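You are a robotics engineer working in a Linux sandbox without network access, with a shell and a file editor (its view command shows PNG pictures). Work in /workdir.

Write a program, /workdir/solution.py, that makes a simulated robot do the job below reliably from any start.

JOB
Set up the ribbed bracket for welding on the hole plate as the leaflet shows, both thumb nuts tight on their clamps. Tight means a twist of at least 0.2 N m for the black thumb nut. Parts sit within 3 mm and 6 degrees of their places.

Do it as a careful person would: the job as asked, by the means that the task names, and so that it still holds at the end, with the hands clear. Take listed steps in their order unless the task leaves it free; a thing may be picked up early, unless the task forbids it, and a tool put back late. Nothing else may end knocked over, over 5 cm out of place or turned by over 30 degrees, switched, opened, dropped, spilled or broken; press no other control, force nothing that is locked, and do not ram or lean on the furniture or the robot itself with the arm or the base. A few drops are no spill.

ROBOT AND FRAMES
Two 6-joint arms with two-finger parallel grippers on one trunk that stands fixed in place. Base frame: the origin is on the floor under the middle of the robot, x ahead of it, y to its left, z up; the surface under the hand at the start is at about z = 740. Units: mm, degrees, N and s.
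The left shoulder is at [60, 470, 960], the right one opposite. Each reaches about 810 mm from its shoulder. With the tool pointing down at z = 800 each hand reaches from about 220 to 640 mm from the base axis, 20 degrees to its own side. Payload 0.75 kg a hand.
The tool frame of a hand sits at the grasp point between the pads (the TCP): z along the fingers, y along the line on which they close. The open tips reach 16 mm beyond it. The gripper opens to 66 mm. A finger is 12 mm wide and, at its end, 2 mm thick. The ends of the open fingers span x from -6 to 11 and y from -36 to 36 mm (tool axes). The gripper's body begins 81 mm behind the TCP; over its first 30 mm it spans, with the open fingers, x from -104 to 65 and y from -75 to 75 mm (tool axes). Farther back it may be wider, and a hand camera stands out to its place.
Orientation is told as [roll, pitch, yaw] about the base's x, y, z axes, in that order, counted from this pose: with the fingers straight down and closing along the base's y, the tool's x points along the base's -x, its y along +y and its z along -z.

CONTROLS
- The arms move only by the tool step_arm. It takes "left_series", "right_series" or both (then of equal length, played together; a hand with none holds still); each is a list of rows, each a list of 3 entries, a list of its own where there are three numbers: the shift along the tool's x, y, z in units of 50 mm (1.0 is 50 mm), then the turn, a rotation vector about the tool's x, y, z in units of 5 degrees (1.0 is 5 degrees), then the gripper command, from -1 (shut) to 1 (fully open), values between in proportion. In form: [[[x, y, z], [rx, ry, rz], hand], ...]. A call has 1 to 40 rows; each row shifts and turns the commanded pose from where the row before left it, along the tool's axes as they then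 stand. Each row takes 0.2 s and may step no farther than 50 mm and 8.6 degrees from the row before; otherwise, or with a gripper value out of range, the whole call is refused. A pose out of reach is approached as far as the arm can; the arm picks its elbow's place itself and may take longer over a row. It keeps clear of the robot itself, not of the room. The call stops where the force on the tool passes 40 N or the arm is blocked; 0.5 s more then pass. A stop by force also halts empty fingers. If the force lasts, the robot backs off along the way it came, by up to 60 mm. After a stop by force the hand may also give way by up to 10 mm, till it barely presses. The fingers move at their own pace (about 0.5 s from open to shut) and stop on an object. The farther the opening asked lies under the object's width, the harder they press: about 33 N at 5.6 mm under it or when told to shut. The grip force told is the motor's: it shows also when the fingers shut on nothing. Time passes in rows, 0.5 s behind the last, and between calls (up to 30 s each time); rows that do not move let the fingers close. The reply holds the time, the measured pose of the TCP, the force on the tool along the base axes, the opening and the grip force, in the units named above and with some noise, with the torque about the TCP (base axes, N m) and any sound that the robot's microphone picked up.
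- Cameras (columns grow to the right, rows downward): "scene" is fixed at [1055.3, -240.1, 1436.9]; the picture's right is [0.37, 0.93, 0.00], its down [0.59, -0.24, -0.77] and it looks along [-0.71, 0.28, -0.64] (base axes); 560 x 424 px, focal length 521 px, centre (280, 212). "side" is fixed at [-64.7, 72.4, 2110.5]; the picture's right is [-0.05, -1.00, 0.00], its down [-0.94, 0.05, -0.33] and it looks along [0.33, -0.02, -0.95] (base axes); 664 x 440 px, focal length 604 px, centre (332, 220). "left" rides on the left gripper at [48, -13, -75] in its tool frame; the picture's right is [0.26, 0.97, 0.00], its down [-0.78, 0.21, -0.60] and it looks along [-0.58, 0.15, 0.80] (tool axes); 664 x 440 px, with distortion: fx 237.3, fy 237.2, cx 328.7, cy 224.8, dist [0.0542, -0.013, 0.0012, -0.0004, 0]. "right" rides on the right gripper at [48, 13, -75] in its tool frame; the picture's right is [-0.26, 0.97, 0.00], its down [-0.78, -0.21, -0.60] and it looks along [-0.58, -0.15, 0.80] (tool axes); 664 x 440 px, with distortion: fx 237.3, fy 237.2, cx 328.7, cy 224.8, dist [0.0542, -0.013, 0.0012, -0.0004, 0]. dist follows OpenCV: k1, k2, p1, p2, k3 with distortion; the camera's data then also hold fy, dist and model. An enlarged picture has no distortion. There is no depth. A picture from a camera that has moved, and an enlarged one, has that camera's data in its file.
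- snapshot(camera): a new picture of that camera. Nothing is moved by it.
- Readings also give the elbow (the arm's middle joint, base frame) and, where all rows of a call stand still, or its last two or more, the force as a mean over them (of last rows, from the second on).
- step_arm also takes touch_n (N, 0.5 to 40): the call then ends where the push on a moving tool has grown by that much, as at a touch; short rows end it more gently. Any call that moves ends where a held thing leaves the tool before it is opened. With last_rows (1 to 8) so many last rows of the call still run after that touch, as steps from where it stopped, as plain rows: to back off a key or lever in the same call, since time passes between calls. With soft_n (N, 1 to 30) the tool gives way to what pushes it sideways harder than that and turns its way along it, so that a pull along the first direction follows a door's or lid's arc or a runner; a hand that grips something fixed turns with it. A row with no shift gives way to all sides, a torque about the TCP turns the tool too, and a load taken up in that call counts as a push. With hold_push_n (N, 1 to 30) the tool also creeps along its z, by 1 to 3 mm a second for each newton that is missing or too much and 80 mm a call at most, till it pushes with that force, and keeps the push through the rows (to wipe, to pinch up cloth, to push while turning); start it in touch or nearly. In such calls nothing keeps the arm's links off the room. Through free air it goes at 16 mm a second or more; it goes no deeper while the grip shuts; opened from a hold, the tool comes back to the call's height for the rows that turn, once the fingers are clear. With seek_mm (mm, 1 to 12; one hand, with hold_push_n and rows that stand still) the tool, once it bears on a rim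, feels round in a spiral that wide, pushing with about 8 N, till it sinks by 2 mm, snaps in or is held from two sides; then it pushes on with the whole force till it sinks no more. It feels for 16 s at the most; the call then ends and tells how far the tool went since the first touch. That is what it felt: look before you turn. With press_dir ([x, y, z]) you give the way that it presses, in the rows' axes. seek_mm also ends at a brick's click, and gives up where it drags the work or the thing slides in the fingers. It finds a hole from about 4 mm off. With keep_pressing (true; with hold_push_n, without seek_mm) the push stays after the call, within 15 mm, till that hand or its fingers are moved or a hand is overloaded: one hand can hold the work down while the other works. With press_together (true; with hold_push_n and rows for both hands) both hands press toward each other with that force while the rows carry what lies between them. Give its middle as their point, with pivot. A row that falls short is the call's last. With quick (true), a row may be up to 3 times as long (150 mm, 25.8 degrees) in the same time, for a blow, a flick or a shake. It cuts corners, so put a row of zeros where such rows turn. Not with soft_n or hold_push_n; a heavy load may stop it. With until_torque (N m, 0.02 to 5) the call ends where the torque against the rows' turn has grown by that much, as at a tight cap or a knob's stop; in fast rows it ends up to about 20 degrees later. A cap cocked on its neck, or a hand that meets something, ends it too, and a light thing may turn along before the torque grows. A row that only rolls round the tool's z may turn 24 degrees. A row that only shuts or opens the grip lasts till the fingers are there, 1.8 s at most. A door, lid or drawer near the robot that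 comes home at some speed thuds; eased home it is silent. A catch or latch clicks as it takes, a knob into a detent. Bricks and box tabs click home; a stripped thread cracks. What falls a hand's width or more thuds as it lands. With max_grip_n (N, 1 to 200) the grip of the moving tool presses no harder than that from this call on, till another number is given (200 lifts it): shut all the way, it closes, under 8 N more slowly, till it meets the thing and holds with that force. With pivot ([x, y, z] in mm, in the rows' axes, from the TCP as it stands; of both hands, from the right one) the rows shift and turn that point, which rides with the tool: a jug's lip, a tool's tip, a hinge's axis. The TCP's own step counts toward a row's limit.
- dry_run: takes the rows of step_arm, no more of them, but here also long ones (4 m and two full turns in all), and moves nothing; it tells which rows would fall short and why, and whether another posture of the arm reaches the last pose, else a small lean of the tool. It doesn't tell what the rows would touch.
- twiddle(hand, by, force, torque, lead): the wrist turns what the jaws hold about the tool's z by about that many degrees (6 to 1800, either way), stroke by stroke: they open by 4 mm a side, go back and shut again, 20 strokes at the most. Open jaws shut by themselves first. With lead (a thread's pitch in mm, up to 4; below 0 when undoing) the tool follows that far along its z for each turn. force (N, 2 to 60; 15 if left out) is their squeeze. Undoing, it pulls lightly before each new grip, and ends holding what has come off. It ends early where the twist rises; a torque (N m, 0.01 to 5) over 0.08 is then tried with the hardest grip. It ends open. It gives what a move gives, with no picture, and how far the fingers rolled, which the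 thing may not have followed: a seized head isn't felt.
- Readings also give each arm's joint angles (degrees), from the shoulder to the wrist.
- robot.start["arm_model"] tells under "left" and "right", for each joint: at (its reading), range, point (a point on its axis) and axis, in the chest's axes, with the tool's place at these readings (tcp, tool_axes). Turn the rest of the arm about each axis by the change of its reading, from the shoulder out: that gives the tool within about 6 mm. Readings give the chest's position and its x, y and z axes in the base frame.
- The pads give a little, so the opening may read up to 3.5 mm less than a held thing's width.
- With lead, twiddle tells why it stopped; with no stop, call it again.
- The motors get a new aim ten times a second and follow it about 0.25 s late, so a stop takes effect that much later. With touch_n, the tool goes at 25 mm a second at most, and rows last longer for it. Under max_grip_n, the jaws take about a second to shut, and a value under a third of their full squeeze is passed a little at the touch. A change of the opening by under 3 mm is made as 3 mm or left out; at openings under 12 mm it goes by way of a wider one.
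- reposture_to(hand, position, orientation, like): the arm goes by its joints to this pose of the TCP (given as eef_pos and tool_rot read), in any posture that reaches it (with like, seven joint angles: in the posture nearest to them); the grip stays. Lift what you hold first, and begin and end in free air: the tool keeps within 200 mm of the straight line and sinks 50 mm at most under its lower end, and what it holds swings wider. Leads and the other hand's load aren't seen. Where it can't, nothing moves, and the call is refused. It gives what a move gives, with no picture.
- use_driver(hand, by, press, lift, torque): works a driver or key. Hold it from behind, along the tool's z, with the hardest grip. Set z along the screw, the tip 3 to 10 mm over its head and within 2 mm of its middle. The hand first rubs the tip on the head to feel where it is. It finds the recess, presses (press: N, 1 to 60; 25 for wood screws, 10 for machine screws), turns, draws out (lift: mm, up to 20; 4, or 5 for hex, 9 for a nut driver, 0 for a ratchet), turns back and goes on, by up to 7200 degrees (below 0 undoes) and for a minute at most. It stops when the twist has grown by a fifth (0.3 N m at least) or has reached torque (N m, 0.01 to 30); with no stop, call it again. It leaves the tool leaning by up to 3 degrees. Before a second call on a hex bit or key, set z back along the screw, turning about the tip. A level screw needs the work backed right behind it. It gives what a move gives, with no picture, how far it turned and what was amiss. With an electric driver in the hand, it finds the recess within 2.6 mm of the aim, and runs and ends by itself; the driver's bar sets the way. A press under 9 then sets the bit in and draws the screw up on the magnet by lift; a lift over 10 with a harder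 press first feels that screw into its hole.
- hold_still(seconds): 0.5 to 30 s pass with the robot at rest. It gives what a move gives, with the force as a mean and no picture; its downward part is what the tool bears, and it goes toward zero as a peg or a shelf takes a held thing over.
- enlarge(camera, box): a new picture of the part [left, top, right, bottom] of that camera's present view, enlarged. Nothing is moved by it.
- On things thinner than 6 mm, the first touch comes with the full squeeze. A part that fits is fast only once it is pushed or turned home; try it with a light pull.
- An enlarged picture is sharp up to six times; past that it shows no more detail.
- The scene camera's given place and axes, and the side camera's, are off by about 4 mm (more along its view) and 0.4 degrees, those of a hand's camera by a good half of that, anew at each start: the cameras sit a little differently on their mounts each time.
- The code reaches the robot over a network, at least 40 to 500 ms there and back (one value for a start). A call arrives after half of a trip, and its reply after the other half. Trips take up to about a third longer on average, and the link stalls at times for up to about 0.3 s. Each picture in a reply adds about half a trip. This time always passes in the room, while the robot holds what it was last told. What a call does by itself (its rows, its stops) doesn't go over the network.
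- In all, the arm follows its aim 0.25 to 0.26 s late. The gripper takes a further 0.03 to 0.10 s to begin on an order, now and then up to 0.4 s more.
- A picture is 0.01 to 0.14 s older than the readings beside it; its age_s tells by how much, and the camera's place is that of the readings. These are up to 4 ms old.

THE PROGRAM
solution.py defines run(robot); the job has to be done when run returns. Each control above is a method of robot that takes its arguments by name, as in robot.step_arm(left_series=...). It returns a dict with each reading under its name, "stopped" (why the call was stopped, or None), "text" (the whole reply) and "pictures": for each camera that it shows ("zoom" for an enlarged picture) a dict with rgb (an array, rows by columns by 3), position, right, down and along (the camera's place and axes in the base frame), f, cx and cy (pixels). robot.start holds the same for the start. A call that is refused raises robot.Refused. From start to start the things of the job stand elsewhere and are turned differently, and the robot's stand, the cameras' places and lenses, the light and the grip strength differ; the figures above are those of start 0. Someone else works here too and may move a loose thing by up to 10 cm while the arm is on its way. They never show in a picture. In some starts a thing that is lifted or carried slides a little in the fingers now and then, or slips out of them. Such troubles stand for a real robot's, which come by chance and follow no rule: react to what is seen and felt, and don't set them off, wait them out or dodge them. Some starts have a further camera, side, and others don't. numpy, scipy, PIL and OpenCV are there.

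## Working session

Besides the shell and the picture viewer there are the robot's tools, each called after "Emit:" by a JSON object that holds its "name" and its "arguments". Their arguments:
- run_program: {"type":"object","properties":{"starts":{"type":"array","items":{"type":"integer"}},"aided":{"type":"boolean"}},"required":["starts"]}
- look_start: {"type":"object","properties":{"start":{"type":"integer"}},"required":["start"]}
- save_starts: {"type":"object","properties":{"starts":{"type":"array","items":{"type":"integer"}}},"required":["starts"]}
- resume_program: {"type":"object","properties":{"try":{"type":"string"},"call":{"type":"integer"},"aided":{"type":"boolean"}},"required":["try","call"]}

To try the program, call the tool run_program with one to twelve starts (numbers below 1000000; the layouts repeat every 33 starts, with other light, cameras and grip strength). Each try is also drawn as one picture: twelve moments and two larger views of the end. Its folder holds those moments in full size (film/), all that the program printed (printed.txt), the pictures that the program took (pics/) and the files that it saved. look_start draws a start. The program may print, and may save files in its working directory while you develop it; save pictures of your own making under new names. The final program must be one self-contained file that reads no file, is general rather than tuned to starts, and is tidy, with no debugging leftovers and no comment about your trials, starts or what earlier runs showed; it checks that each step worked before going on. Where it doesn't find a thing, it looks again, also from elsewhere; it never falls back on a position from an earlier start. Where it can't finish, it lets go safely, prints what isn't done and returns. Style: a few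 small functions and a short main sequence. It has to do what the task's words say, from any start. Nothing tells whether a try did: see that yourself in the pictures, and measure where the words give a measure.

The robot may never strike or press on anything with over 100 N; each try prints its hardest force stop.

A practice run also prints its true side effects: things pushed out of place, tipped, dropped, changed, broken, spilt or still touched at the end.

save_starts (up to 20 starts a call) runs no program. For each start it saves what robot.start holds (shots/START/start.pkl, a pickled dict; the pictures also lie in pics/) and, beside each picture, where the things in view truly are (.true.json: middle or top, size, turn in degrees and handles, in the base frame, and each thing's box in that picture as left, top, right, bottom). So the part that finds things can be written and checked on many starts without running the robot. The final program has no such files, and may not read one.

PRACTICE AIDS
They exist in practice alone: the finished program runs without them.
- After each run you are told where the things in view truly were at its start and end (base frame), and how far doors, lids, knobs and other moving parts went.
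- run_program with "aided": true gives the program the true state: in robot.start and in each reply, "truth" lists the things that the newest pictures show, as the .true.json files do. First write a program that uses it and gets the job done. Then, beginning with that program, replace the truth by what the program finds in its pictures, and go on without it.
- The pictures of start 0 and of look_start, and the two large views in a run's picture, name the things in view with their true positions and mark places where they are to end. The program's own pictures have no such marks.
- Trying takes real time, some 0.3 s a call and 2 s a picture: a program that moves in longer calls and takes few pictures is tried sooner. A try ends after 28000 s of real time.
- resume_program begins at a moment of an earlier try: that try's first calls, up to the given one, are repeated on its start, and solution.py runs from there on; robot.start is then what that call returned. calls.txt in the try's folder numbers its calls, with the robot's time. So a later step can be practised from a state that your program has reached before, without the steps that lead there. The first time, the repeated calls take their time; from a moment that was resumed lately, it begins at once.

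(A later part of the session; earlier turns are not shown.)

Emit:
{"name": "run_program", "arguments": {"starts": [80,81,82,83,84,85,86,87,88,89,90,91]}}

```text
start 80: the simulator could not run this start; take another

start 81: the program ran to its end; ended at 2475 s after 878 calls; force stops 0; side effects: none; picture: runs/035_start81/film.png
truly, at the start (base frame, mm): copper backing plate middle [366.0, -254.0, 752.0], turned -93.0 degrees; bracket foot plate middle [482.0, -288.0, 752.0], turned -88.0 degrees; bracket top plate middle [565.0, -290.0, 753.0], turned -90.0 degrees; bracket web middle [470.0, 310.0, 775.0], turned -90.0 degrees; bracket rib middle [548.0, 376.0, 770.0], turned 0.0 degrees; bracket rib middle [548.0, 332.0, 770.0], turned 0.0 degrees; bracket rib middle [548.0, 288.0, 770.0], turned 0.0 degrees; bracket rib middle [548.0, 244.0, 770.0], turned 0.0 degrees; locating pin middle [382.0, 94.0, 766.0], turned 30.0 degrees; weld boss middle [607.0, 138.0, 750.0], turned -15.0 degrees; strap clamp middle [285.0, -297.0, 747.0], turned 44.0 degrees; locating pin middle [408.0, 248.0, 766.0], turned 69.0 degrees; weld boss middle [327.0, -113.0, 750.0], turned 2.0 degrees; strap clamp middle [311.0, -67.0, 747.0], turned 4.0 degrees; black thumb nut middle [605.0, -3.0, 748.0], turned 179.0 degrees; black thumb nut middle [289.0, -224.0, 748.0], turned 97.0 degrees
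truly, at the end (base frame, mm): copper backing plate middle [490.0, 20.0, 767.0], turned -90.0 degrees; bracket foot plate middle [490.0, 20.0, 772.0], turned -90.0 degrees; bracket top plate middle [565.0, -290.0, 753.0], turned -90.0 degrees; bracket web middle [506.0, 21.0, 796.0], turned -90.0 degrees; bracket rib middle [548.0, 376.0, 770.0], turned 0.0 degrees; bracket rib middle [548.0, 332.0, 770.0], turned 0.0 degrees; bracket rib middle [548.0, 288.0, 770.0], turned 0.0 degrees; bracket rib middle [363.0, 105.0, 765.0], turned 0.0 degrees; locating pin middle [490.0, -55.0, 766.0], turned 34.0 degrees; weld boss middle [607.0, 138.0, 750.0], turned -15.0 degrees; strap clamp middle [490.0, -95.0, 775.0], turned -90.0 degrees; locating pin middle [490.0, 95.0, 766.0], turned 11.0 degrees; weld boss middle [327.0, -113.0, 750.0], turned 2.0 degrees; strap clamp middle [490.0, 136.0, 775.0], turned 90.0 degrees; black thumb nut middle [490.0, 145.0, 794.0], turned 116.0 degrees; black thumb nut middle [490.0, -105.0, 794.0], turned -100.0 degrees
Stopped, as a web could not be fitted: a web is not to be found. Not fitted: web, rib, rib, rib, rib, top plate, weld boss, weld boss

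start 82: the program ran to its end; ended at 1577 s after 704 calls; force stops 0; side effects: none; picture: runs/035_start82/film.png
truly, at the start (base frame, mm): copper backing plate middle [395.0, -290.0, 752.0], turned -92.0 degrees; bracket foot plate middle [475.0, -290.0, 752.0], turned -90.0 degrees; bracket top plate middle [561.0, -234.0, 752.0], turned -92.0 degrees; bracket web middle [470.0, 310.0, 775.0], turned -90.0 degrees; bracket rib middle [548.0, 376.0, 770.0], turned 0.0 degrees; bracket rib middle [548.0, 332.0, 770.0], turned 0.0 degrees; bracket rib middle [548.0, 288.0, 770.0], turned 0.0 degrees; bracket rib middle [548.0, 244.0, 770.0], turned 0.0 degrees; locating pin middle [573.0, 486.0, 766.0], turned -116.0 degrees; weld boss middle [293.0, 235.0, 750.0], turned -103.0 degrees; strap clamp middle [335.0, 108.0, 747.0], turned -15.0 degrees; locating pin middle [625.0, 341.0, 766.0], turned 173.0 degrees; weld boss middle [654.0, 220.0, 750.0], turned 106.0 degrees; strap clamp middle [310.0, -135.0, 747.0], turned 152.0 degrees; black thumb nut middle [620.0, -85.0, 748.0], turned -103.0 degrees; black thumb nut middle [369.0, -99.0, 748.0], turned 175.0 degrees
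truly, at the end (base frame, mm): copper backing plate middle [490.0, 20.0, 767.0], turned -90.0 degrees; bracket foot plate middle [490.0, 20.0, 772.0], turned -90.0 degrees; bracket top plate middle [490.0, 20.0, 827.0], turned -90.0 degrees; bracket web middle [490.0, 20.0, 799.0], turned -90.0 degrees; bracket rib middle [490.0, 4.0, 799.0], turned -180.0 degrees; bracket rib middle [490.0, 36.0, 799.0], turned -180.0 degrees; bracket rib middle [490.0, -28.0, 799.0], turned 0.0 degrees; bracket rib middle [490.0, 68.0, 799.0], turned 0.0 degrees; locating pin middle [490.0, 95.0, 766.0], turned 79.0 degrees; weld boss middle [490.0, 79.0, 834.0], turned 15.0 degrees; strap clamp middle [490.0, 136.0, 775.0], turned 89.0 degrees; locating pin middle [490.0, -55.0, 766.0], turned 79.0 degrees; weld boss middle [490.0, -39.0, 834.0], turned 60.0 degrees; strap clamp middle [490.0, -95.0, 775.0], turned -90.0 degrees; black thumb nut middle [490.0, 145.0, 794.0], turned -166.0 degrees; black thumb nut middle [490.0, -105.0, 794.0], turned -68.0 degrees

start 83: the simulator could not run this start; take another

start 84: the program did not end by itself; ended at 149 s after 75 calls; force stops 0; side effects: none; picture: runs/035_start84/film.png
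truly, at the start (base frame, mm): copper backing plate middle [339.0, -208.0, 752.0], turned -89.0 degrees; bracket foot plate middle [425.0, -240.0, 752.0], turned -90.0 degrees; bracket top plate middle [531.0, -174.0, 751.0], turned -100.0 degrees; bracket web middle [420.0, 360.0, 775.0], turned -90.0 degrees; bracket rib middle [498.0, 426.0, 770.0], turned 0.0 degrees; bracket rib middle [498.0, 382.0, 770.0], turned 0.0 degrees; bracket rib middle [498.0, 338.0, 770.0], turned 0.0 degrees; bracket rib middle [498.0, 294.0, 770.0], turned 0.0 degrees; locating pin middle [250.0, 188.0, 766.0], turned -173.0 degrees; weld boss middle [236.0, 299.0, 750.0], turned -174.0 degrees; strap clamp middle [373.0, 359.0, 749.0], turned -170.0 degrees; locating pin middle [633.0, 490.0, 766.0], turned -157.0 degrees; weld boss middle [557.0, 207.0, 750.0], turned -158.0 degrees; strap clamp middle [322.0, -59.0, 747.0], turned 100.0 degrees; black thumb nut middle [560.0, 85.0, 748.0], turned 104.0 degrees; black thumb nut middle [341.0, -346.0, 748.0], turned -122.0 degrees
truly, at the end (base frame, mm): copper backing plate middle [339.0, -208.0, 752.0], turned -89.0 degrees; bracket foot plate middle [425.0, -240.0, 752.0], turned -90.0 degrees; bracket top plate middle [531.0, -174.0, 751.0], turned -100.0 degrees; bracket web middle [420.0, 360.0, 775.0], turned -90.0 degrees; bracket rib middle [498.0, 426.0, 770.0], turned 0.0 degrees; bracket rib middle [498.0, 382.0, 770.0], turned 0.0 degrees; bracket rib middle [498.0, 338.0, 770.0], turned 0.0 degrees; bracket rib middle [498.0, 294.0, 770.0], turned 0.0 degrees; locating pin middle [250.0, 188.0, 766.0], turned -173.0 degrees; weld boss middle [236.0, 299.0, 750.0], turned -174.0 degrees; strap clamp middle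 [373.0, 359.0, 749.0], turned -170.0 degrees; locating pin middle [633.0, 490.0, 766.0], turned -157.0 degrees; weld boss middle [557.0, 207.0, 750.0], turned -158.0 degrees; strap clamp middle [322.0, -59.0, 747.0], turned 100.0 degrees; black thumb nut middle [560.0, 85.0, 748.0], turned 104.0 degrees; black thumb nut middle [341.0, -346.0, 748.0], turned -122.0 degrees

start 85: the program did not end by itself; ended at 148 s after 79 calls; force stops 0; side effects: none; picture: runs/035_start85/film.png
truly, at the start (base frame, mm): copper backing plate middle [368.0, -424.0, 752.0], turned -90.0 degrees; bracket foot plate middle [472.0, -422.0, 752.0], turned -93.0 degrees; bracket top plate middle [591.0, -316.0, 751.0], turned -90.0 degrees; bracket web middle [470.0, 210.0, 775.0], turned -90.0 degrees; bracket rib middle [548.0, 276.0, 770.0], turned 0.0 degrees; bracket rib middle [548.0, 232.0, 770.0], turned 0.0 degrees; bracket rib middle [548.0, 188.0, 770.0], turned 0.0 degrees; bracket rib middle [548.0, 144.0, 770.0], turned 0.0 degrees; locating pin middle [294.0, 97.0, 766.0], turned 147.0 degrees; weld boss middle [462.0, 99.0, 750.0], turned -140.0 degrees; strap clamp middle [365.0, -143.0, 747.0], turned 45.0 degrees; locating pin middle [605.0, -62.0, 766.0], turned -66.0 degrees; weld boss middle [495.0, 356.0, 750.0], turned -153.0 degrees; strap clamp middle [290.0, -115.0, 747.0], turned -163.0 degrees; black thumb nut middle [333.0, -260.0, 748.0], turned 159.0 degrees; black thumb nut middle [387.0, -276.0, 748.0], turned 10.0 degrees
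truly, at the end (base frame, mm): copper backing plate middle [368.0, -424.0, 752.0], turned -90.0 degrees; bracket foot plate middle [472.0, -422.0, 752.0], turned -93.0 degrees; bracket top plate middle [591.0, -316.0, 751.0], turned -90.0 degrees; bracket web middle [470.0, 210.0, 775.0], turned -90.0 degrees; bracket rib middle [548.0, 276.0, 770.0], turned 0.0 degrees; bracket rib middle [548.0, 232.0, 770.0], turned 0.0 degrees; bracket rib middle [548.0, 188.0, 770.0], turned 0.0 degrees; bracket rib middle [548.0, 144.0, 770.0], turned 0.0 degrees; locating pin middle [294.0, 97.0, 766.0], turned 147.0 degrees; weld boss middle [462.0, 99.0, 750.0], turned -140.0 degrees; strap clamp middle [365.0, -143.0, 747.0], turned 45.0 degrees; locating pin middle [605.0, -62.0, 766.0], turned -66.0 degrees; weld boss middle [495.0, 356.0, 750.0], turned -153.0 degrees; strap clamp middle [290.0, -115.0, 747.0], turned -163.0 degrees; black thumb nut middle [333.0, -260.0, 748.0], turned 159.0 degrees; black thumb nut middle [387.0, -276.0, 748.0], turned 10.0 degrees

start 86: the program ran to its end; ended at 1482 s after 733 calls; force stops 0; side effects: none; picture: runs/035_start86/film.png
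truly, at the start (base frame, mm): copper backing plate middle [384.0, -340.0, 752.0], turned -87.0 degrees; bracket foot plate middle [475.0, -340.0, 752.0], turned -90.0 degrees; bracket top plate middle [596.0, -322.0, 753.0], turned -90.0 degrees; bracket web middle [470.0, 260.0, 775.0], turned -90.0 degrees; bracket rib middle [548.0, 326.0, 770.0], turned 0.0 degrees; bracket rib middle [548.0, 282.0, 770.0], turned 0.0 degrees; bracket rib middle [548.0, 238.0, 770.0], turned 0.0 degrees; bracket rib middle [548.0, 194.0, 770.0], turned 0.0 degrees; locating pin middle [295.0, 57.0, 766.0], turned -70.0 degrees; weld boss middle [415.0, 228.0, 750.0], turned -162.0 degrees; strap clamp middle [267.0, 267.0, 747.0], turned 5.0 degrees; locating pin middle [424.0, 134.0, 766.0], turned 50.0 degrees; weld boss middle [315.0, 343.0, 750.0], turned 85.0 degrees; strap clamp middle [610.0, 49.0, 747.0], turned -117.0 degrees; black thumb nut middle [608.0, -25.0, 748.0], turned 9.0 degrees; black thumb nut middle [326.0, -174.0, 748.0], turned 26.0 degrees
truly, at the end (base frame, mm): copper backing plate middle [490.0, -30.0, 767.0], turned -90.0 degrees; bracket foot plate middle [490.0, -30.0, 772.0], turned -90.0 degrees; bracket top plate middle [490.0, -31.0, 827.0], turned -90.0 degrees; bracket web middle [490.0, -30.0, 799.0], turned -90.0 degrees; bracket rib middle [490.0, 18.0, 799.0], turned 0.0 degrees; bracket rib middle [490.0, -14.0, 799.0], turned 0.0 degrees; bracket rib middle [490.0, -47.0, 799.0], turned 0.0 degrees; bracket rib middle [490.0, -78.0, 799.0], turned -180.0 degrees; locating pin middle [490.0, -105.0, 766.0], turned -81.0 degrees; weld boss middle [490.0, -89.0, 834.0], turned 138.0 degrees; strap clamp middle [490.0, 86.0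, 775.0], turned 90.0 degrees; locating pin middle [490.0, 45.0, 766.0], turned 78.0 degrees; weld boss middle [490.0, 29.0, 834.0], turned -35.0 degrees; strap clamp middle [490.0, -146.0, 775.0], turned -90.0 degrees; black thumb nut middle [490.0, 95.0, 794.0], turned -10.0 degrees; black thumb nut middle [490.0, -155.0, 794.0], turned -143.0 degrees

start 87: the program ran to its end; ended at 1289 s after 617 calls; force stops 0; side effects: none; picture: runs/035_start87/film.png
truly, at the start (base frame, mm): copper backing plate middle [347.0, -238.0, 752.0], turned -90.0 degrees; bracket foot plate middle [425.0, -240.0, 752.0], turned -90.0 degrees; bracket top plate middle [499.0, -241.0, 753.0], turned -89.0 degrees; bracket web middle [420.0, 360.0, 775.0], turned -90.0 degrees; bracket rib middle [498.0, 426.0, 770.0], turned 0.0 degrees; bracket rib middle [498.0, 382.0, 770.0], turned 0.0 degrees; bracket rib middle [498.0, 338.0, 770.0], turned 0.0 degrees; bracket rib middle [498.0, 294.0, 770.0], turned 0.0 degrees; locating pin middle [244.0, 163.0, 766.0], turned -97.0 degrees; weld boss middle [304.0, -15.0, 750.0], turned 62.0 degrees; strap clamp middle [241.0, -172.0, 747.0], turned 121.0 degrees; locating pin middle [555.0, 390.0, 766.0], turned -67.0 degrees; weld boss middle [239.0, 202.0, 750.0], turned 167.0 degrees; strap clamp middle [555.0, -37.0, 747.0], turned -38.0 degrees; black thumb nut middle [382.0, 243.0, 748.0], turned -33.0 degrees; black thumb nut middle [573.0, 62.0, 748.0], turned 156.0 degrees
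truly, at the end (base frame, mm): copper backing plate middle [440.0, 70.0, 767.0], turned 90.0 degrees; bracket foot plate middle [440.0, 70.0, 772.0], turned -90.0 degrees; bracket top plate middle [440.0, 70.0, 827.0], turned -90.0 degrees; bracket web middle [440.0, 70.0, 799.0], turned 90.0 degrees; bracket rib middle [440.0, 22.0, 799.0], turned -180.0 degrees; bracket rib middle [440.0, 54.0, 799.0], turned -180.0 degrees; bracket rib middle [440.0, 86.0, 799.0], turned -180.0 degrees; bracket rib middle [440.0, 118.0, 799.0], turned -180.0 degrees; locating pin middle [440.0, -5.0, 766.0], turned -26.0 degrees; weld boss middle [440.0, 11.0, 834.0], turned 136.0 degrees; strap clamp middle [440.0, -45.0, 775.0], turned -90.0 degrees; locating pin middle [440.0, 145.0, 766.0], turned -68.0 degrees; weld boss middle [440.0, 129.0, 834.0], turned -177.0 degrees; strap clamp middle [440.0, 185.0, 775.0], turned 90.0 degrees; black thumb nut middle [440.0, 195.0, 794.0], turned 175.0 degrees; black thumb nut middle [440.0, -55.0, 794.0], turned 19.0 degrees

start 88: the simulator could not run this start; take another

start 89: the simulator could not run this start; take another

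start 90: the simulator could not run this start; take another

start 91: the program ran to its end; ended at 1729 s after 759 calls; force stops 0; side effects: none; picture: runs/035_start91/film.png
truly, at the start (base frame, mm): copper backing plate middle [376.0, -391.0, 752.0], turned -85.0 degrees; bracket foot plate middle [469.0, -392.0, 752.0], turned -95.0 degrees; bracket top plate middle [593.0, -324.0, 751.0], turned -73.0 degrees; bracket web middle [470.0, 210.0, 775.0], turned -90.0 degrees; bracket rib middle [548.0, 276.0, 770.0], turned 0.0 degrees; bracket rib middle [548.0, 232.0, 770.0], turned 0.0 degrees; bracket rib middle [548.0, 188.0, 770.0], turned 0.0 degrees; bracket rib middle [548.0, 144.0, 770.0], turned 0.0 degrees; locating pin middle [350.0, 264.0, 766.0], turned 139.0 degrees; weld boss middle [607.0, -158.0, 750.0], turned -131.0 degrees; strap clamp middle [315.0, -203.0, 747.0], turned -146.0 degrees; locating pin middle [373.0, 336.0, 766.0], turned 97.0 degrees; weld boss middle [376.0, -120.0, 750.0], turned -171.0 degrees; strap clamp middle [271.0, 172.0, 747.0], turned -45.0 degrees; black thumb nut middle [277.0, -144.0, 748.0], turned 78.0 degrees; black thumb nut middle [330.0, -99.0, 748.0], turned -5.0 degrees
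truly, at the end (base frame, mm): copper backing plate middle [490.0, -80.0, 767.0], turned -90.0 degrees; bracket foot plate middle [490.0, -80.0, 772.0], turned 90.0 degrees; bracket top plate middle [491.0, -80.0, 827.0], turned -90.0 degrees; bracket web middle [490.0, -80.0, 799.0], turned -90.0 degrees; bracket rib middle [491.0, -32.0, 799.0], turned 0.0 degrees; bracket rib middle [491.0, -64.0, 799.0], turned 0.0 degrees; bracket rib middle [491.0, -96.0, 799.0], turned 180.0 degrees; bracket rib middle [491.0, -128.0, 799.0], turned 0.0 degrees; locating pin middle [490.0, -155.0, 766.0], turned 169.0 degrees; weld boss middle [491.0, -139.0, 834.0], turned -147.0 degrees; strap clamp middle [490.0, -195.0, 775.0], turned -89.0 degrees; locating pin middle [490.0, -5.0, 766.0], turned 155.0 degrees; weld boss middle [491.0, -21.0, 834.0], turned -112.0 degrees; strap clamp middle [490.0, 35.0, 775.0], turned 90.0 degrees; black thumb nut middle [490.0, -205.0, 794.0], turned -74.0 degrees; black thumb nut middle [490.0, 45.0, 794.0], turned -111.0 degrees
```

```bash
cd /workdir; ls -la runs | tail -15; for s in 84 85 81; do echo == $s; cat runs/035_start$s/printed.txt | tail -20; tail -3 runs/035_start$s/calls.txt | cut -c1-200; done; free -m; cat /sys/fs/cgroup/memory.max /sys/fs/cgroup/memory.peak /sys/fs/cgroup/memory.events 2>/dev/null; dmesg 2>/dev/null | tail; nproc; df -h /workdir /tmp; ps aux --sort=-rss | head
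```

```text
drwxr-xr-x   5 agent agent 4096 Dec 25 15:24 033_start79
drwxr-xr-x   5 agent agent 4096 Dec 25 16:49 034_start74
drwxr-xr-x   4 agent agent 4096 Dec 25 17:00 035_start80
drwxr-xr-x   4 agent agent 4096 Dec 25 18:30 035_start81
drwxr-xr-x   4 agent agent 4096 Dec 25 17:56 035_start82
drwxr-xr-x   4 agent agent 4096 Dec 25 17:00 035_start83
drwxr-xr-x   4 agent agent 4096 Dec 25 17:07 035_start84
drwxr-xr-x   4 agent agent 4096 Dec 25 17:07 035_start85
drwxr-xr-x   4 agent agent 4096 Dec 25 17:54 035_start86
drwxr-xr-x   4 agent agent 4096 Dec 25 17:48 035_start87
drwxr-xr-x   4 agent agent 4096 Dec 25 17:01 035_start88
drwxr-xr-x   4 agent agent 4096 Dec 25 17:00 035_start89
drwxr-xr-x   4 agent agent 4096 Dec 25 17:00 035_start90
drwxr-xr-x   4 agent agent 4096 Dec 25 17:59 035_start91
drwxr-xr-x   2 agent agent 4096 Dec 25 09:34 made
== 84
73 145.3 s enlarge
74 148.8 s step_arm
75 148.9 s enlarge
== 85
77 144.9 s enlarge
78 148.3 s step_arm
79 148.3 s enlarge
== 81
Stopped, as a web could not be fitted: a web is not to be found. Not fitted: web, rib, rib, rib, rib, top plate, weld boss, weld boss
876 2467.2 s step_arm
877 2468.6 s step_arm
878 2475.1 s step_arm
               total        used        free      shared  buff/cache   available
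Mem:            3984         401        3541          13         294        3583
Swap:              0           0           0
2
Filesystem      Size  Used Avail Use% Mounted on
/dev/vda        252G   16G   66G  20% /
/dev/vda        252G   16G   66G  20% /
USER       PID %CPU %MEM    VSZ   RSS TTY      STAT START   TIME COMMAND
root         1  0.4  0.3  69208 16272 ?        S<Ll Dec24   5:56 /process_api --firecracker-init --addr 0.0.0.0:2024 --max-ws-buffer-size 32768 --block-local-connections --log-vsock-port 5002 --control-vsock-port 5001 --listen-vsock-port 2024 --tcp-readiness-only --auth-required
agent    26928  0.0  0.1   7112  4216 ?        R    18:30   0:00 ps aux --sort=-rss
agent    26904  0.0  0.0   6080  3288 ?        S    18:30   0:00 bash /dev/fd/3
agent      444  0.0  0.0   6080  3248 ?        Ss   Dec24   0:01 bash /dev/fd/3
agent    26929  0.0  0.0   7696  3184 ?        S    18:30   0:00 head
agent    26905  0.0  0.0   5820  2992 ?        S    18:30   0:00 bash /dev/fd/3
root         2  0.0  0.0      0     0 ?        S    Dec24   0:00 [kthreadd]
```

View /workdir/runs/035_start81/film.png

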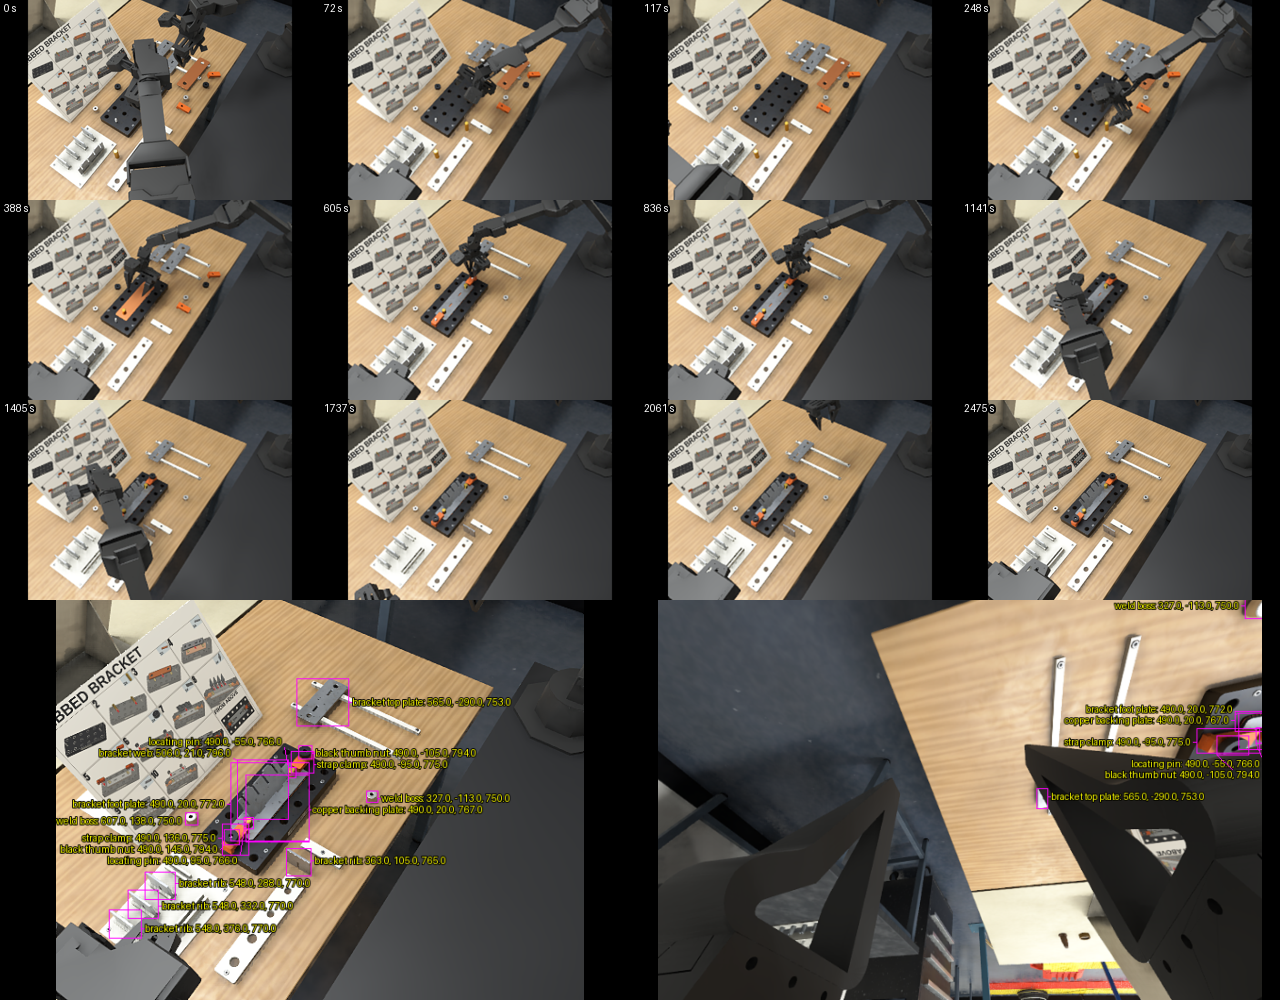

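```bash
cd /workdir && for s in 80 83 88; do ls runs/035_start$s runs/035_start$s/pics | head -20; done; ls runs/035_start81/pics | wc -l; cat src/f_find.py
```

```text
runs/035_start80:
pics
printed.txt
solution.py

runs/035_start80/pics:
000_left.json
000_left.png
000_right.json
000_right.png
000_scene.json
000_scene.png
000_side.json
000_side.png
002_zoom.json
002_zoom.png
004_zoom.json
004_zoom.png
005_zoom.json
005_zoom.png
runs/035_start83:
pics
printed.txt
solution.py

runs/035_start83/pics:
000_left.json
000_left.png
000_right.json
000_right.png
000_scene.json
000_scene.png
000_side.json
000_side.png
002_zoom.json
002_zoom.png
005_zoom.json
005_zoom.png
006_zoom.json
006_zoom.png
runs/035_start88:
pics
printed.txt
solution.py

runs/035_start88/pics:
000_left.json
000_left.png
000_right.json
000_right.png
000_scene.json
000_scene.png
000_side.json
000_side.png
002_zoom.json
002_zoom.png
004_zoom.json
004_zoom.png
005_zoom.json
005_zoom.png
550


# ---------------------------------------------------------------- finding the parts

PASSES = (True, 0.53), (True, 0.4), (False, 0.28)  # whether a part has to lie apart from known things, and the score it needs
TILTS = (turn(1, np.arange(-28, 29, 4))[:, None] @ turn(0, np.arange(-44, 45, 4))).reshape(-1, 4, 4)


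def has_tint(colours, tint):
    red, green, blue = np.moveaxis(np.log(colours + 8), -1, 0)
    warm, yellow = red - green, green - blue
    grey = warm + yellow < 0.2
    return {"brass": yellow - warm > np.where(green > 5.45, 0.11, 0.2), "copper": (warm > 0.3) | (green > 5.35) & (yellow > 0.06),
            "orange": warm > 0.32, "steel": grey & (green > 4.0), "black": grey & (green < 5.0)}[tint]


def resting_doubt(kind, pose, sideways):
    """How far a part that was seen to rest in a pose may be from it; a flat one that lies askew may be tilted quite otherwise."""
    upright = spins_freely(kind, pose) or in_rack(kind, pose)
    tilt = 4 + kind.flat * min(6, *(20 * norm(np.cross(pose[2, :3], rest[2, :3])) for rest in kind.rests))
    turns = (0.6, 0.6, 0.01 if spins_freely(kind, pose) else 1.5) if upright else (tilt, tilt, 1.5 * sideways)
    return doubt((sideways, sideways, 1.5 if upright else 1 + kind.shape.radius / 25), turns)


def usualness(pose):
    return 1 if pose[2, 2] > 0.9 else 0.87


def shows(view, kind, pose):
    return view.sees(apply(pose, thinned(kind.shape.solid, 80))).mean() > 0.55


def stands_out(view, kind, pose):
    """From 0.4 to 1: how well the part's colour fills its outline, and ends there; a sheet on edge mirrors the table."""
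    if on_edge(kind, pose):
        return 0.72
    inside, middle = apply(pose, thinned(kind.shape.solid, 80)), apply(pose, kind.shape.middle)
    rim = apply(pose, kind.shape.corners)
    rim = rim[cv2.convexHull(view.pixels(rim).astype(np.float32), returnPoints=False)[:, 0]]
    outward = unit(np.cross(np.cross(middle - view.pose[:3, 3], rim - middle), middle - view.pose[:3, 3]))
    filled, spilled = (has_tint(view.colours(p[view.sees(p)]), kind.tint).sum() / max(view.sees(p).sum(), 1) for p in (inside, rim + 4 * outward))
    return 0.4 + 0.6 * min(filled / 0.8, 1) * (1 - (1 if into_leaflet(middle[None]) else 0.6) * spilled)


def landing_height(kind, relief, attitude, spots):
    """How high a flat part comes to lie if it is lowered on the spots; pins may pass through its holes."""
    points = thinned(kind.shape.solid, 200)
    points = apply(attitude, points[(norm(points[:, None] - kind.holes, axis=2) > 15).all(1)])
    return (relief.height(spots[..., None, :] + points) - points[..., 2]).max(-1)


def tipped(kind, relief, pose):
    """The pose into which a flat part tips from a level one, till its middle is lowest."""
    middle, heading = apply(pose, kind.shape.middle), turn(2, np.degrees(np.arctan2(pose[1, 0], pose[0, 0])))
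    attitudes = heading @ TILTS @ inv(heading) @ shift(*-middle) @ pose
    heights = landing_height(kind, relief, attitudes, middle) + angle(TILTS[:, 2, :3], UP) / 30
    return shift(*middle[:2], heights.min()) @ attitudes[heights.argmin()]


def guesses(view, kind, rest, relief, area, known):
    """The most likely poses of a part that lies in a given way; given blocks around the known things, only those apart from them."""
    small, middle = kind.shape.radius < 50, apply(rest, kind.shape.middle)
    spots = grid(*area, 3 if small else 6)
    heights = relief.height(spots, 1)
    spots[:, 2] = heights if small or on_edge(kind, rest) else np.maximum(heights - 4, TABLE + 6)
    spots, found = spots[view.sees(spots) & view.misses([LEAFLET_BLOCK], spots) & ((heights < TABLE + 12) | (not known))], []
    landing = partial(landing_height, kind, relief) if kind.flat and not known else None

    def around(centres, diameter):
        return centres[:, None] + np.c_[circle(diameter)[::5], np.zeros(8)]
    if on_edge(kind, rest) or usualness(rest) < 1 and not landing:
        spots = spots[(relief.height(around(spots, 24)) > spots[:, 2:] - (12 if landing else 3)).all(1)]
    if not on_edge(kind, rest):
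        spots = spots[has_tint(view.colours(around(spots + middle, 12 if small else 40)), kind.tint).sum(1) >= 5]
    if known and small:
        spots = spots[view.misses(known, spots + middle)]
    elif known:
        spots = spots[has_tint(view.colours(around(spots + middle, 110)), kind.tint).sum(1) <= 6]
    yaws = [0] if spins_freely(kind, rest) else np.arange(0, 360, 15) if small else np.arange(0, 180 if usualness(rest) == 1 else 360, 7.5)
    options = sweep(view, kind.shape, turn(2, yaws) @ rest, spots, 3 if small else 6, landing)
    for score, pose in [option for option in options if shows(view, kind, option[1])][:10]:
        score *= usualness(pose) * stands_out(view, kind, pose) ** 2
        found.append((score, pose, view))
        if landing and not on_edge(kind, rest) and norm(gap(pose, other := tipped(kind, relief, pose))[3:]) > 5:
            found.append((score, other, view))
    return found


def judge(views, kind, pose, others):
    """How well the views that show a part confirm it in a pose, and that pose as they see it."""
    middle, body = apply(pose, kind.shape.middle), [(kind.shape, pose)]
    showing = [view for view in views if shows(view, kind, pose)]
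    fits = [fit(view, body, middle, doubt(2, 0.3), others) for view in showing]
    weights = [min(f.count, 150) for f in fits]
    if sum(weights) < 25:
        return 0, pose
    scores = [f.score * stands_out(view, kind, f.motion @ pose) for f, view in zip(fits, showing)]
    return usualness(pose) * np.dot(scores, weights) / (sum(weights) + 12), fused(fits).motion @ pose


def ruled_out(cell, kind, pose):
    """Whether a pose is taken by something else, or has been looked at closely in vain."""
    inside = apply(pose, thinned(kind.shape.solid, 200)) + UP
    return (sum(max(misfit(kind, pose, phantom)) < 9 for phantom in cell.phantoms.get(kind, [])) > 1
            or any((shape.distance(apply(inv(there), inside)) < -1).mean() > 0.12 for shape, there in cell.bodies()))


def shortlist(cell, kind, ranked, most):
    """Of guesses in their order, the few poses that fit best; no spot gets more than so many tries."""
    fits, tried = [], np.zeros((0, 3))
    for _, pose, view in ranked:
        middle = apply(pose, kind.shape.middle)
        if len(fits) < 10 + 2 * most and (norm(tried - middle, axis=1) < 0.8 * kind.shape.radius).sum() < most and not ruled_out(cell, kind, pose):
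            found, tried = fit(view, [(kind.shape, pose)], middle, resting_doubt(kind, pose, 3.5)), np.vstack([tried, middle])
            fits.append((found.score * usualness(pose) * stands_out(view, kind, found.motion @ pose), found.motion @ pose))
    return [pose for score, pose in sorted(fits, key=lambda pair: -pair[0])[:9] if score > 0.22]


def sightings(cell, kind, views, area, apart, least, hints=()):
    """The best score and pose at which the views show a lost part of the kind, time after time; hints are poses worth a try."""
    racked = apart and kind.name in RACK_SLOTS and all(part.last_pose is None for part in cell.parts if part.kind is kind)
    known = [*FURNITURE_BLOCKS * (kind.tint in ("steel", "black")), *(apply(pose, shape.corners) for shape, pose in cell.bodies())]
    relief, rankings = cell.relief(), []
    for blocks, upright in itertools.product([] if racked else [known] if apart else [known, []], (False, True)):
        rests = kind.rests + [kind.stood(LEANING)] * (kind in (WEB, RIB) and not blocks)
        ranked = [guess for view in views for rest in rests if on_edge(kind, rest) == upright
                  for guess in guesses(view, kind, rest, relief, area, blocks)]
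        rankings.append((sorted(ranked, key=lambda guess: -guess[0]), 4 if blocks or upright else 20 if kind.flat else 6))
    options = [judge(views, kind, pose, cell.bodies()) for pose in (*RACK_SLOTS.get(kind.name, []), *hints)]
    while True:
        options += [judge(views, kind, pose, cell.bodies()) for ranking in rankings for pose in shortlist(cell, kind, *ranking)]
        options = sorted((option for option in options if not ruled_out(cell, kind, option[1])), key=lambda option: -option[0])
        for score, pose in options[:8]:  #D
            note("option", kind.name, score, apply(pose, kind.shape.middle), pose[:3, 2])  #D
        if not options or options[0][0] < (0.22 if racked else least):
            return
        yield options[0]
```

```bash
cd /workdir && cat src/c_vision.py
```

```text
# ---------------------------------------------------------------- pictures and model fitting

BINS = 8
RANDOM = np.random.default_rng(1)


class View:
    """An undistorted picture, where it was taken from, and which of it the robot's blocks (sets of corners) hide."""

    def __init__(self, picture, pose, blocks=()):
        self.rgb, self.pose = picture["rgb"], pose
        self.f, self.centre = picture["f"], np.array([picture["cx"], picture["cy"]]) - 0.5
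        self.image = cv2.GaussianBlur(np.log(self.rgb.astype(np.float32) + 30), (0, 0), 0.9)
        self.clear, self.maps = self.mask(blocks, 2 + int(self.f / 80)), {}

    def mask(self, blocks, rim):
        """A picture of 0 where the blocks are, with a rim of so many pixels, and of 1 elsewhere."""
        mask = np.pad(np.ones(np.subtract(self.rgb.shape[:2], 6), np.uint8), 3)
        for corners in blocks:
            if apply(inv(self.pose), corners)[:, 2].min() > 5:
                hull = cv2.convexHull(self.pixels(corners).astype(np.int32))
                cv2.polylines(cv2.fillConvexPoly(mask, hull, 0), [hull], True, 0, rim)
        return mask

    def pixels(self, points):
        local = apply(inv(self.pose), points)
        return local[..., :2] / np.maximum(local[..., 2:], 1.0) * self.f + self.centre

    def index(self, pixels):
        rows, cols = self.clear.shape
        return (pixels[..., 1] + 0.5).clip(0, rows - 1).astype(int), (pixels[..., 0] + 0.5).clip(0, cols - 1).astype(int)

    def sees(self, points):
        return self.clear[self.index(self.pixels(points))] > 0

    def misses(self, blocks, points):
        """Which of the points are not in line with any of the blocks."""
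        return self.mask(blocks, 3)[self.index(self.pixels(points))] > 0

    def colours(self, points):
        return np.exp(self.image[self.index(self.pixels(points))]) - 29

    def scale(self, point):
        """Pixels to the mm."""
        return self.f / norm(point - self.pose[:3, 3])

    def edge_map(self, slack):
        """For each direction, how clear an edge lies within slack pixels: 0 to 255."""
        if 0 not in self.maps:
            dx, dy = cv2.Sobel(self.image, -1, 1, 0) / 8, cv2.Sobel(self.image, -1, 0, 1) / 8
            xx, xy, yy = (cv2.GaussianBlur((a * b).mean(2), (0, 0), 0.8) for a, b in ((dx, dx), (dx, dy), (dy, dy)))
            power = np.sqrt(np.hypot(xx - yy, 2 * xy))
            sharp = np.maximum(power - cv2.GaussianBlur(power, (0, 0), 2.5) - 0.4 * np.median(power), 0)
            twice = np.arctan2(2 * xy, xx - yy)
            clarity = 255 * sharp / (sharp + 0.006) * self.clear
            self.maps[0] = [(clarity * np.maximum(np.cos(twice - 2 * np.pi * k / BINS), 0) ** 2).astype(np.uint8) for k in range(BINS)]
        if slack not in self.maps:
            disc = cv2.getStructuringElement(cv2.MORPH_ELLIPSE, (2 * slack - 1,) * 2)
            self.maps[slack] = np.stack([cv2.GaussianBlur(cv2.dilate(m, disc), (0, 0), 0.6 * slack) for m in self.maps[0]])
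        return self.maps[slack]

    def nearest_edges(self, pixels, normals, reach):
        """Offset along the normal to the nearest edge, and that edge's strength from 0 to 1."""
        steps = np.arange(-reach - 4, reach + 4.1, 0.5)
        lines = pixels[:, None] + steps[:, None] * normals[:, None]
        across = normals[:, None, ::-1] * [1, -1]
        profile = sum(cv2.remap(self.image, (lines + k * across).astype(np.float32), None, cv2.INTER_LINEAR,
                                borderMode=cv2.BORDER_REPLICATE) for k in (-1.5, 0, 1.5)) / 3
        slope = np.sqrt(((profile[:, 2:] - profile[:, :-2]) ** 2).mean(2))
        left, mid, right = slope[:, 6:-8], slope[:, 7:-7], slope[:, 8:-6]
        sharp = np.maximum(mid - np.minimum(slope[:, 1:-13], slope[:, 13:-1]) - 0.002, 0)
        strength = sharp / (sharp + 0.008) * ((mid >= left) & (mid > right))
        offsets = steps[8:-8] + 0.25 * (left - right) / np.minimum(left - 2 * mid + right, -1e-9)
        best = np.argmax(strength * np.exp(-(steps[8:-8] / reach) ** 2), axis=1)
        rows = np.arange(len(pixels))
        return offsets[rows, best].clip(-reach, reach), strength[rows, best]


def visible_edges(view, bodies, others=(), most=1200):
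    """Points, pixels and picture normals of those edges of the bodies (shape, pose) that the view should show."""
    eye, found = view.pose[:3, 3], []
    for shape, pose in bodies:
        edges, local_eye = shape.edges, apply(inv(pose), eye)
        sight = local_eye - edges[:, :3]
        first, second = (sight * edges[:, 6:9]).sum(1) > 0, (sight * edges[:, 9:12]).sum(1) > 0
        edges = edges[np.where(edges[:, 12] > 0, first | second, first ^ second)]
        lifted = edges[:, :3] + 0.3 * unit(edges[:, 6:9] + edges[:, 9:12])
        found.append(np.c_[apply(pose, edges[:, :3]), edges[:, 3:6] @ pose[:3, :3].T, apply(pose, lifted)])
    found = np.vstack(found)
    pixels = view.pixels(found[:, :3])
    along = view.pixels(found[:, :3] + found[:, 3:6]) - pixels
    length = norm(along, axis=1)
    keep = np.flatnonzero((view.clear[view.index(pixels)] > 0) & (RANDOM.random(len(found)) < length / min(1.5, np.median(length))))
    keep = thinned(keep, 2 * most)
    for shape, pose in [*bodies, *others]:
        keep = keep[~shape.hides(pose, found[keep, 6:], eye)]
    keep = thinned(keep, most)
    return found[keep, :3], pixels[keep], unit(along[keep])[:, ::-1] * [1, -1]


def thinned(items, most):
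    return items[np.linspace(0, len(items) - 1, min(most, len(items))).astype(int)]


def direction_bins(normals):
    return np.round(np.arctan2(normals[..., 1], normals[..., 0]) / np.pi * BINS).astype(int) % BINS


def pixel_rates(view, points, about, spread):
    """How the points' pixels move with each column of spread, a step (shift, rotation vector) of one sigma."""
    moves = spread[:3].T + np.cross(np.radians(spread[3:].T), (points - about)[:, None])
    return (view.pixels(points[:, None] + 0.01 * moves) - view.pixels(points)[:, None]) / 0.01


def search_steps(view, pixels, normals, rates):
    """The few steps, in sigmas, that lay the most edge samples on edges: a coarse-to-fine random search."""
    size, bins = rates.shape[1], direction_bins(normals)
    flat = rates.transpose(1, 0, 2).reshape(size, -1).astype(np.float32)
    metric = flat @ flat.T / len(pixels)
    width = np.sqrt(np.trace(metric))
    steps = np.vstack([np.zeros(size), RANDOM.normal(size=(int(np.clip(6 * width ** 2, 200, 2500)), size)) * 1.2])
    for slack in [s for s in (13, 8, 5, 3, 2, 1) if s <= max(2.0, width / 2.5)]:
        for _ in range(2):
            spots = pixels.astype(np.float32) + (steps.astype(np.float32) @ flat).reshape(len(steps), -1, 2)
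            scores = view.edge_map(slack)[(bins, *view.index(spots))].mean(1) / 255 - 0.004 * (steps ** 2).sum(1)
            best = distinct(steps[np.argsort(-scores)[:250]], metric, slack, 8)
            jitter = np.linalg.cholesky(inv(metric * size / slack ** 2 + 2 * np.eye(size)))
            steps = np.vstack([best, *(b + RANDOM.normal(size=(70, size)) @ jitter.T for b in best)])
    return best[:3]


def distinct(steps, metric, apart, count):
    kept = []
    while len(steps) and len(kept) < count:
        kept.append(steps[0])
        away = steps - steps[0]
        steps = steps[((away @ metric) * away).sum(1) > apart ** 2]
    return np.array(kept)


class Fit:
    """A step in sigmas of a spread, the weight (inverse covariance) that backs it, and the share of edges confirmed."""

    def __init__(self, about, spread, step=np.zeros(6), weight=np.eye(6), score=0.0, count=0):
        self.about, self.spread, self.step, self.weight, self.score, self.count = about, spread, step, weight, score, count
        self.motion = motion(spread @ step, about)


def share_confirmed(pixels, normals, confirmed):
    """The mean over edge samples: edges that fall together count once, and it takes edges that run in all directions."""
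    weights = 1 / cKDTree(pixels).query_ball_point(pixels, max(3, 24 * norm(pixels.std(0)) / len(pixels)), return_length=True)
    share, facing = np.average(confirmed, weights=weights), (circle(2)[:20:3] @ normals.T) ** 4 * weights / weights.sum()
    return min(share, 0.2 + ((facing @ confirmed + 0.03 * share) / (facing.sum(1) + 0.03)).min())


def settle_fit(view, bodies, others, about, spread, step):
    """Least squares on the nearest edges, from the given step in sigmas."""
    for reach in (3.0, 2.0):
        moved = motion(spread @ step, about)
        points, _, normals = visible_edges(view, [(shape, moved @ pose) for shape, pose in bodies], others)
        if len(points) < 12:
            return Fit(about, spread)
        points = apply(inv(moved), points)
        for _ in range(3):
            now = apply(motion(spread @ step, about), points)
            offsets, strength = view.nearest_edges(view.pixels(now), normals, reach)
            rates = (pixel_rates(view, now, about + spread[:3] @ step, spread) * normals[:, None]).sum(2)
            trust = strength / (1 + (offsets / (0.35 * reach)) ** 2) ** 2 * min(1, 300 / len(points))
            weight = (rates.T * trust) @ rates + np.eye(6)
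            step = step + np.linalg.solve(weight, (rates.T * trust) @ offsets - step)
    score = share_confirmed(view.pixels(now), normals, strength * np.exp(-offsets ** 2))
    return Fit(about, spread, step, weight, score - 0.002 * step @ step, len(points))


def fit(view, bodies, about, spread, others=()):
    """Move the bodies as one, within the doubt given as spread about a point, till their edges lie on the picture's."""
    points, pixels, normals = visible_edges(view, bodies, others, most=200)
    if len(points) < 12:
        return Fit(about, spread)
    steps = search_steps(view, pixels, normals, pixel_rates(view, points, about, spread))
    return max((settle_fit(view, bodies, others, about, spread, step) for step in steps), key=lambda f: f.score)


def fused(fits):
    """What fits of the same thing in different views tell together."""
    weight = sum(f.weight - np.eye(6) for f in fits) + np.eye(6)
    step = np.linalg.solve(weight, sum(f.weight @ f.step for f in fits))
    return Fit(fits[0].about, fits[0].spread, step, weight, np.mean([f.score for f in fits]), sum(f.count for f in fits))


def sweep(view, shape, attitudes, spots, cell, landing=None):
    """Lay the shape in each attitude on each of the spots, a cell apart; the best (score, pose) of each neighbourhood.

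    If given, landing(attitude, spots) tells at which heights. A shape that would be seen edge-on is left out.
    """
    tiles = spots[:, :2] // (30 + shape.radius) @ [1000, 1]
    found = []
    for tile in np.unique(tiles):
        near, options = spots[tiles == tile], []
        centre = near.mean(0)
        edge_map = view.edge_map(min((2, 3, 5, 8, 13), key=lambda s: abs(s - 0.7 * cell * view.scale(centre))))
        for attitude in attitudes:
            points, pixels, normals = visible_edges(view, [(shape, shift(*centre) @ attitude)], most=80)
            if landing:
                near[:, 2] = landing(attitude, near)
            if len(points) >= 12 and min(cv2.minAreaRect(pixels.astype(np.float32))[1]) > 12 * view.scale(centre):
                bins, index = direction_bins(normals), view.index(view.pixels(points + (near - centre)[:, None]))
                scores = (edge_map[(bins, *index)] - 0.4 * edge_map[(bins - BINS // 2, *index)]).mean(1) / 255
                options.append((scores.max(), shift(*near[scores.argmax()]) @ attitude))
        found += sorted(options, key=lambda option: -option[0])[:2]
    return sorted(found, key=lambda option: -option[0])


def grid(low, high, cell, z=0.0):
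    x, y = np.meshgrid(*(np.arange(a, b, cell) for a, b in zip(low, high)))
    return np.c_[x.ravel(), y.ravel(), np.full(x.size, z)]


def camera_pose(picture):
    return frame(Rotation.from_matrix(np.c_[picture["right"], picture["down"], picture["along"]]).as_matrix(), picture["position"])


def picture_of(robot, camera, pose, points):
    """An enlarged picture that takes in the points, from the camera that stands at the pose."""
    lens, local = robot.start["pictures"][camera], apply(inv(pose), points)
    size = np.array(lens["rgb"].shape[1::-1])
    pixels = (local[:, :2] / np.maximum(local[:, 2:], 1.0) * lens["f"] * 1.02 + [lens["cx"], lens["cy"]]).clip(0, size)
    half = size / 2 * np.clip(((np.ptp(pixels, axis=0) + 16) / size).max(), 1 / 6, 1)
    centre = np.clip((pixels.min(0) + pixels.max(0)) / 2, half, size - half)
    return robot.enlarge(camera=camera, box=[round(v) for v in (*(centre - half), *(centre + half))])["pictures"]["zoom"]
```

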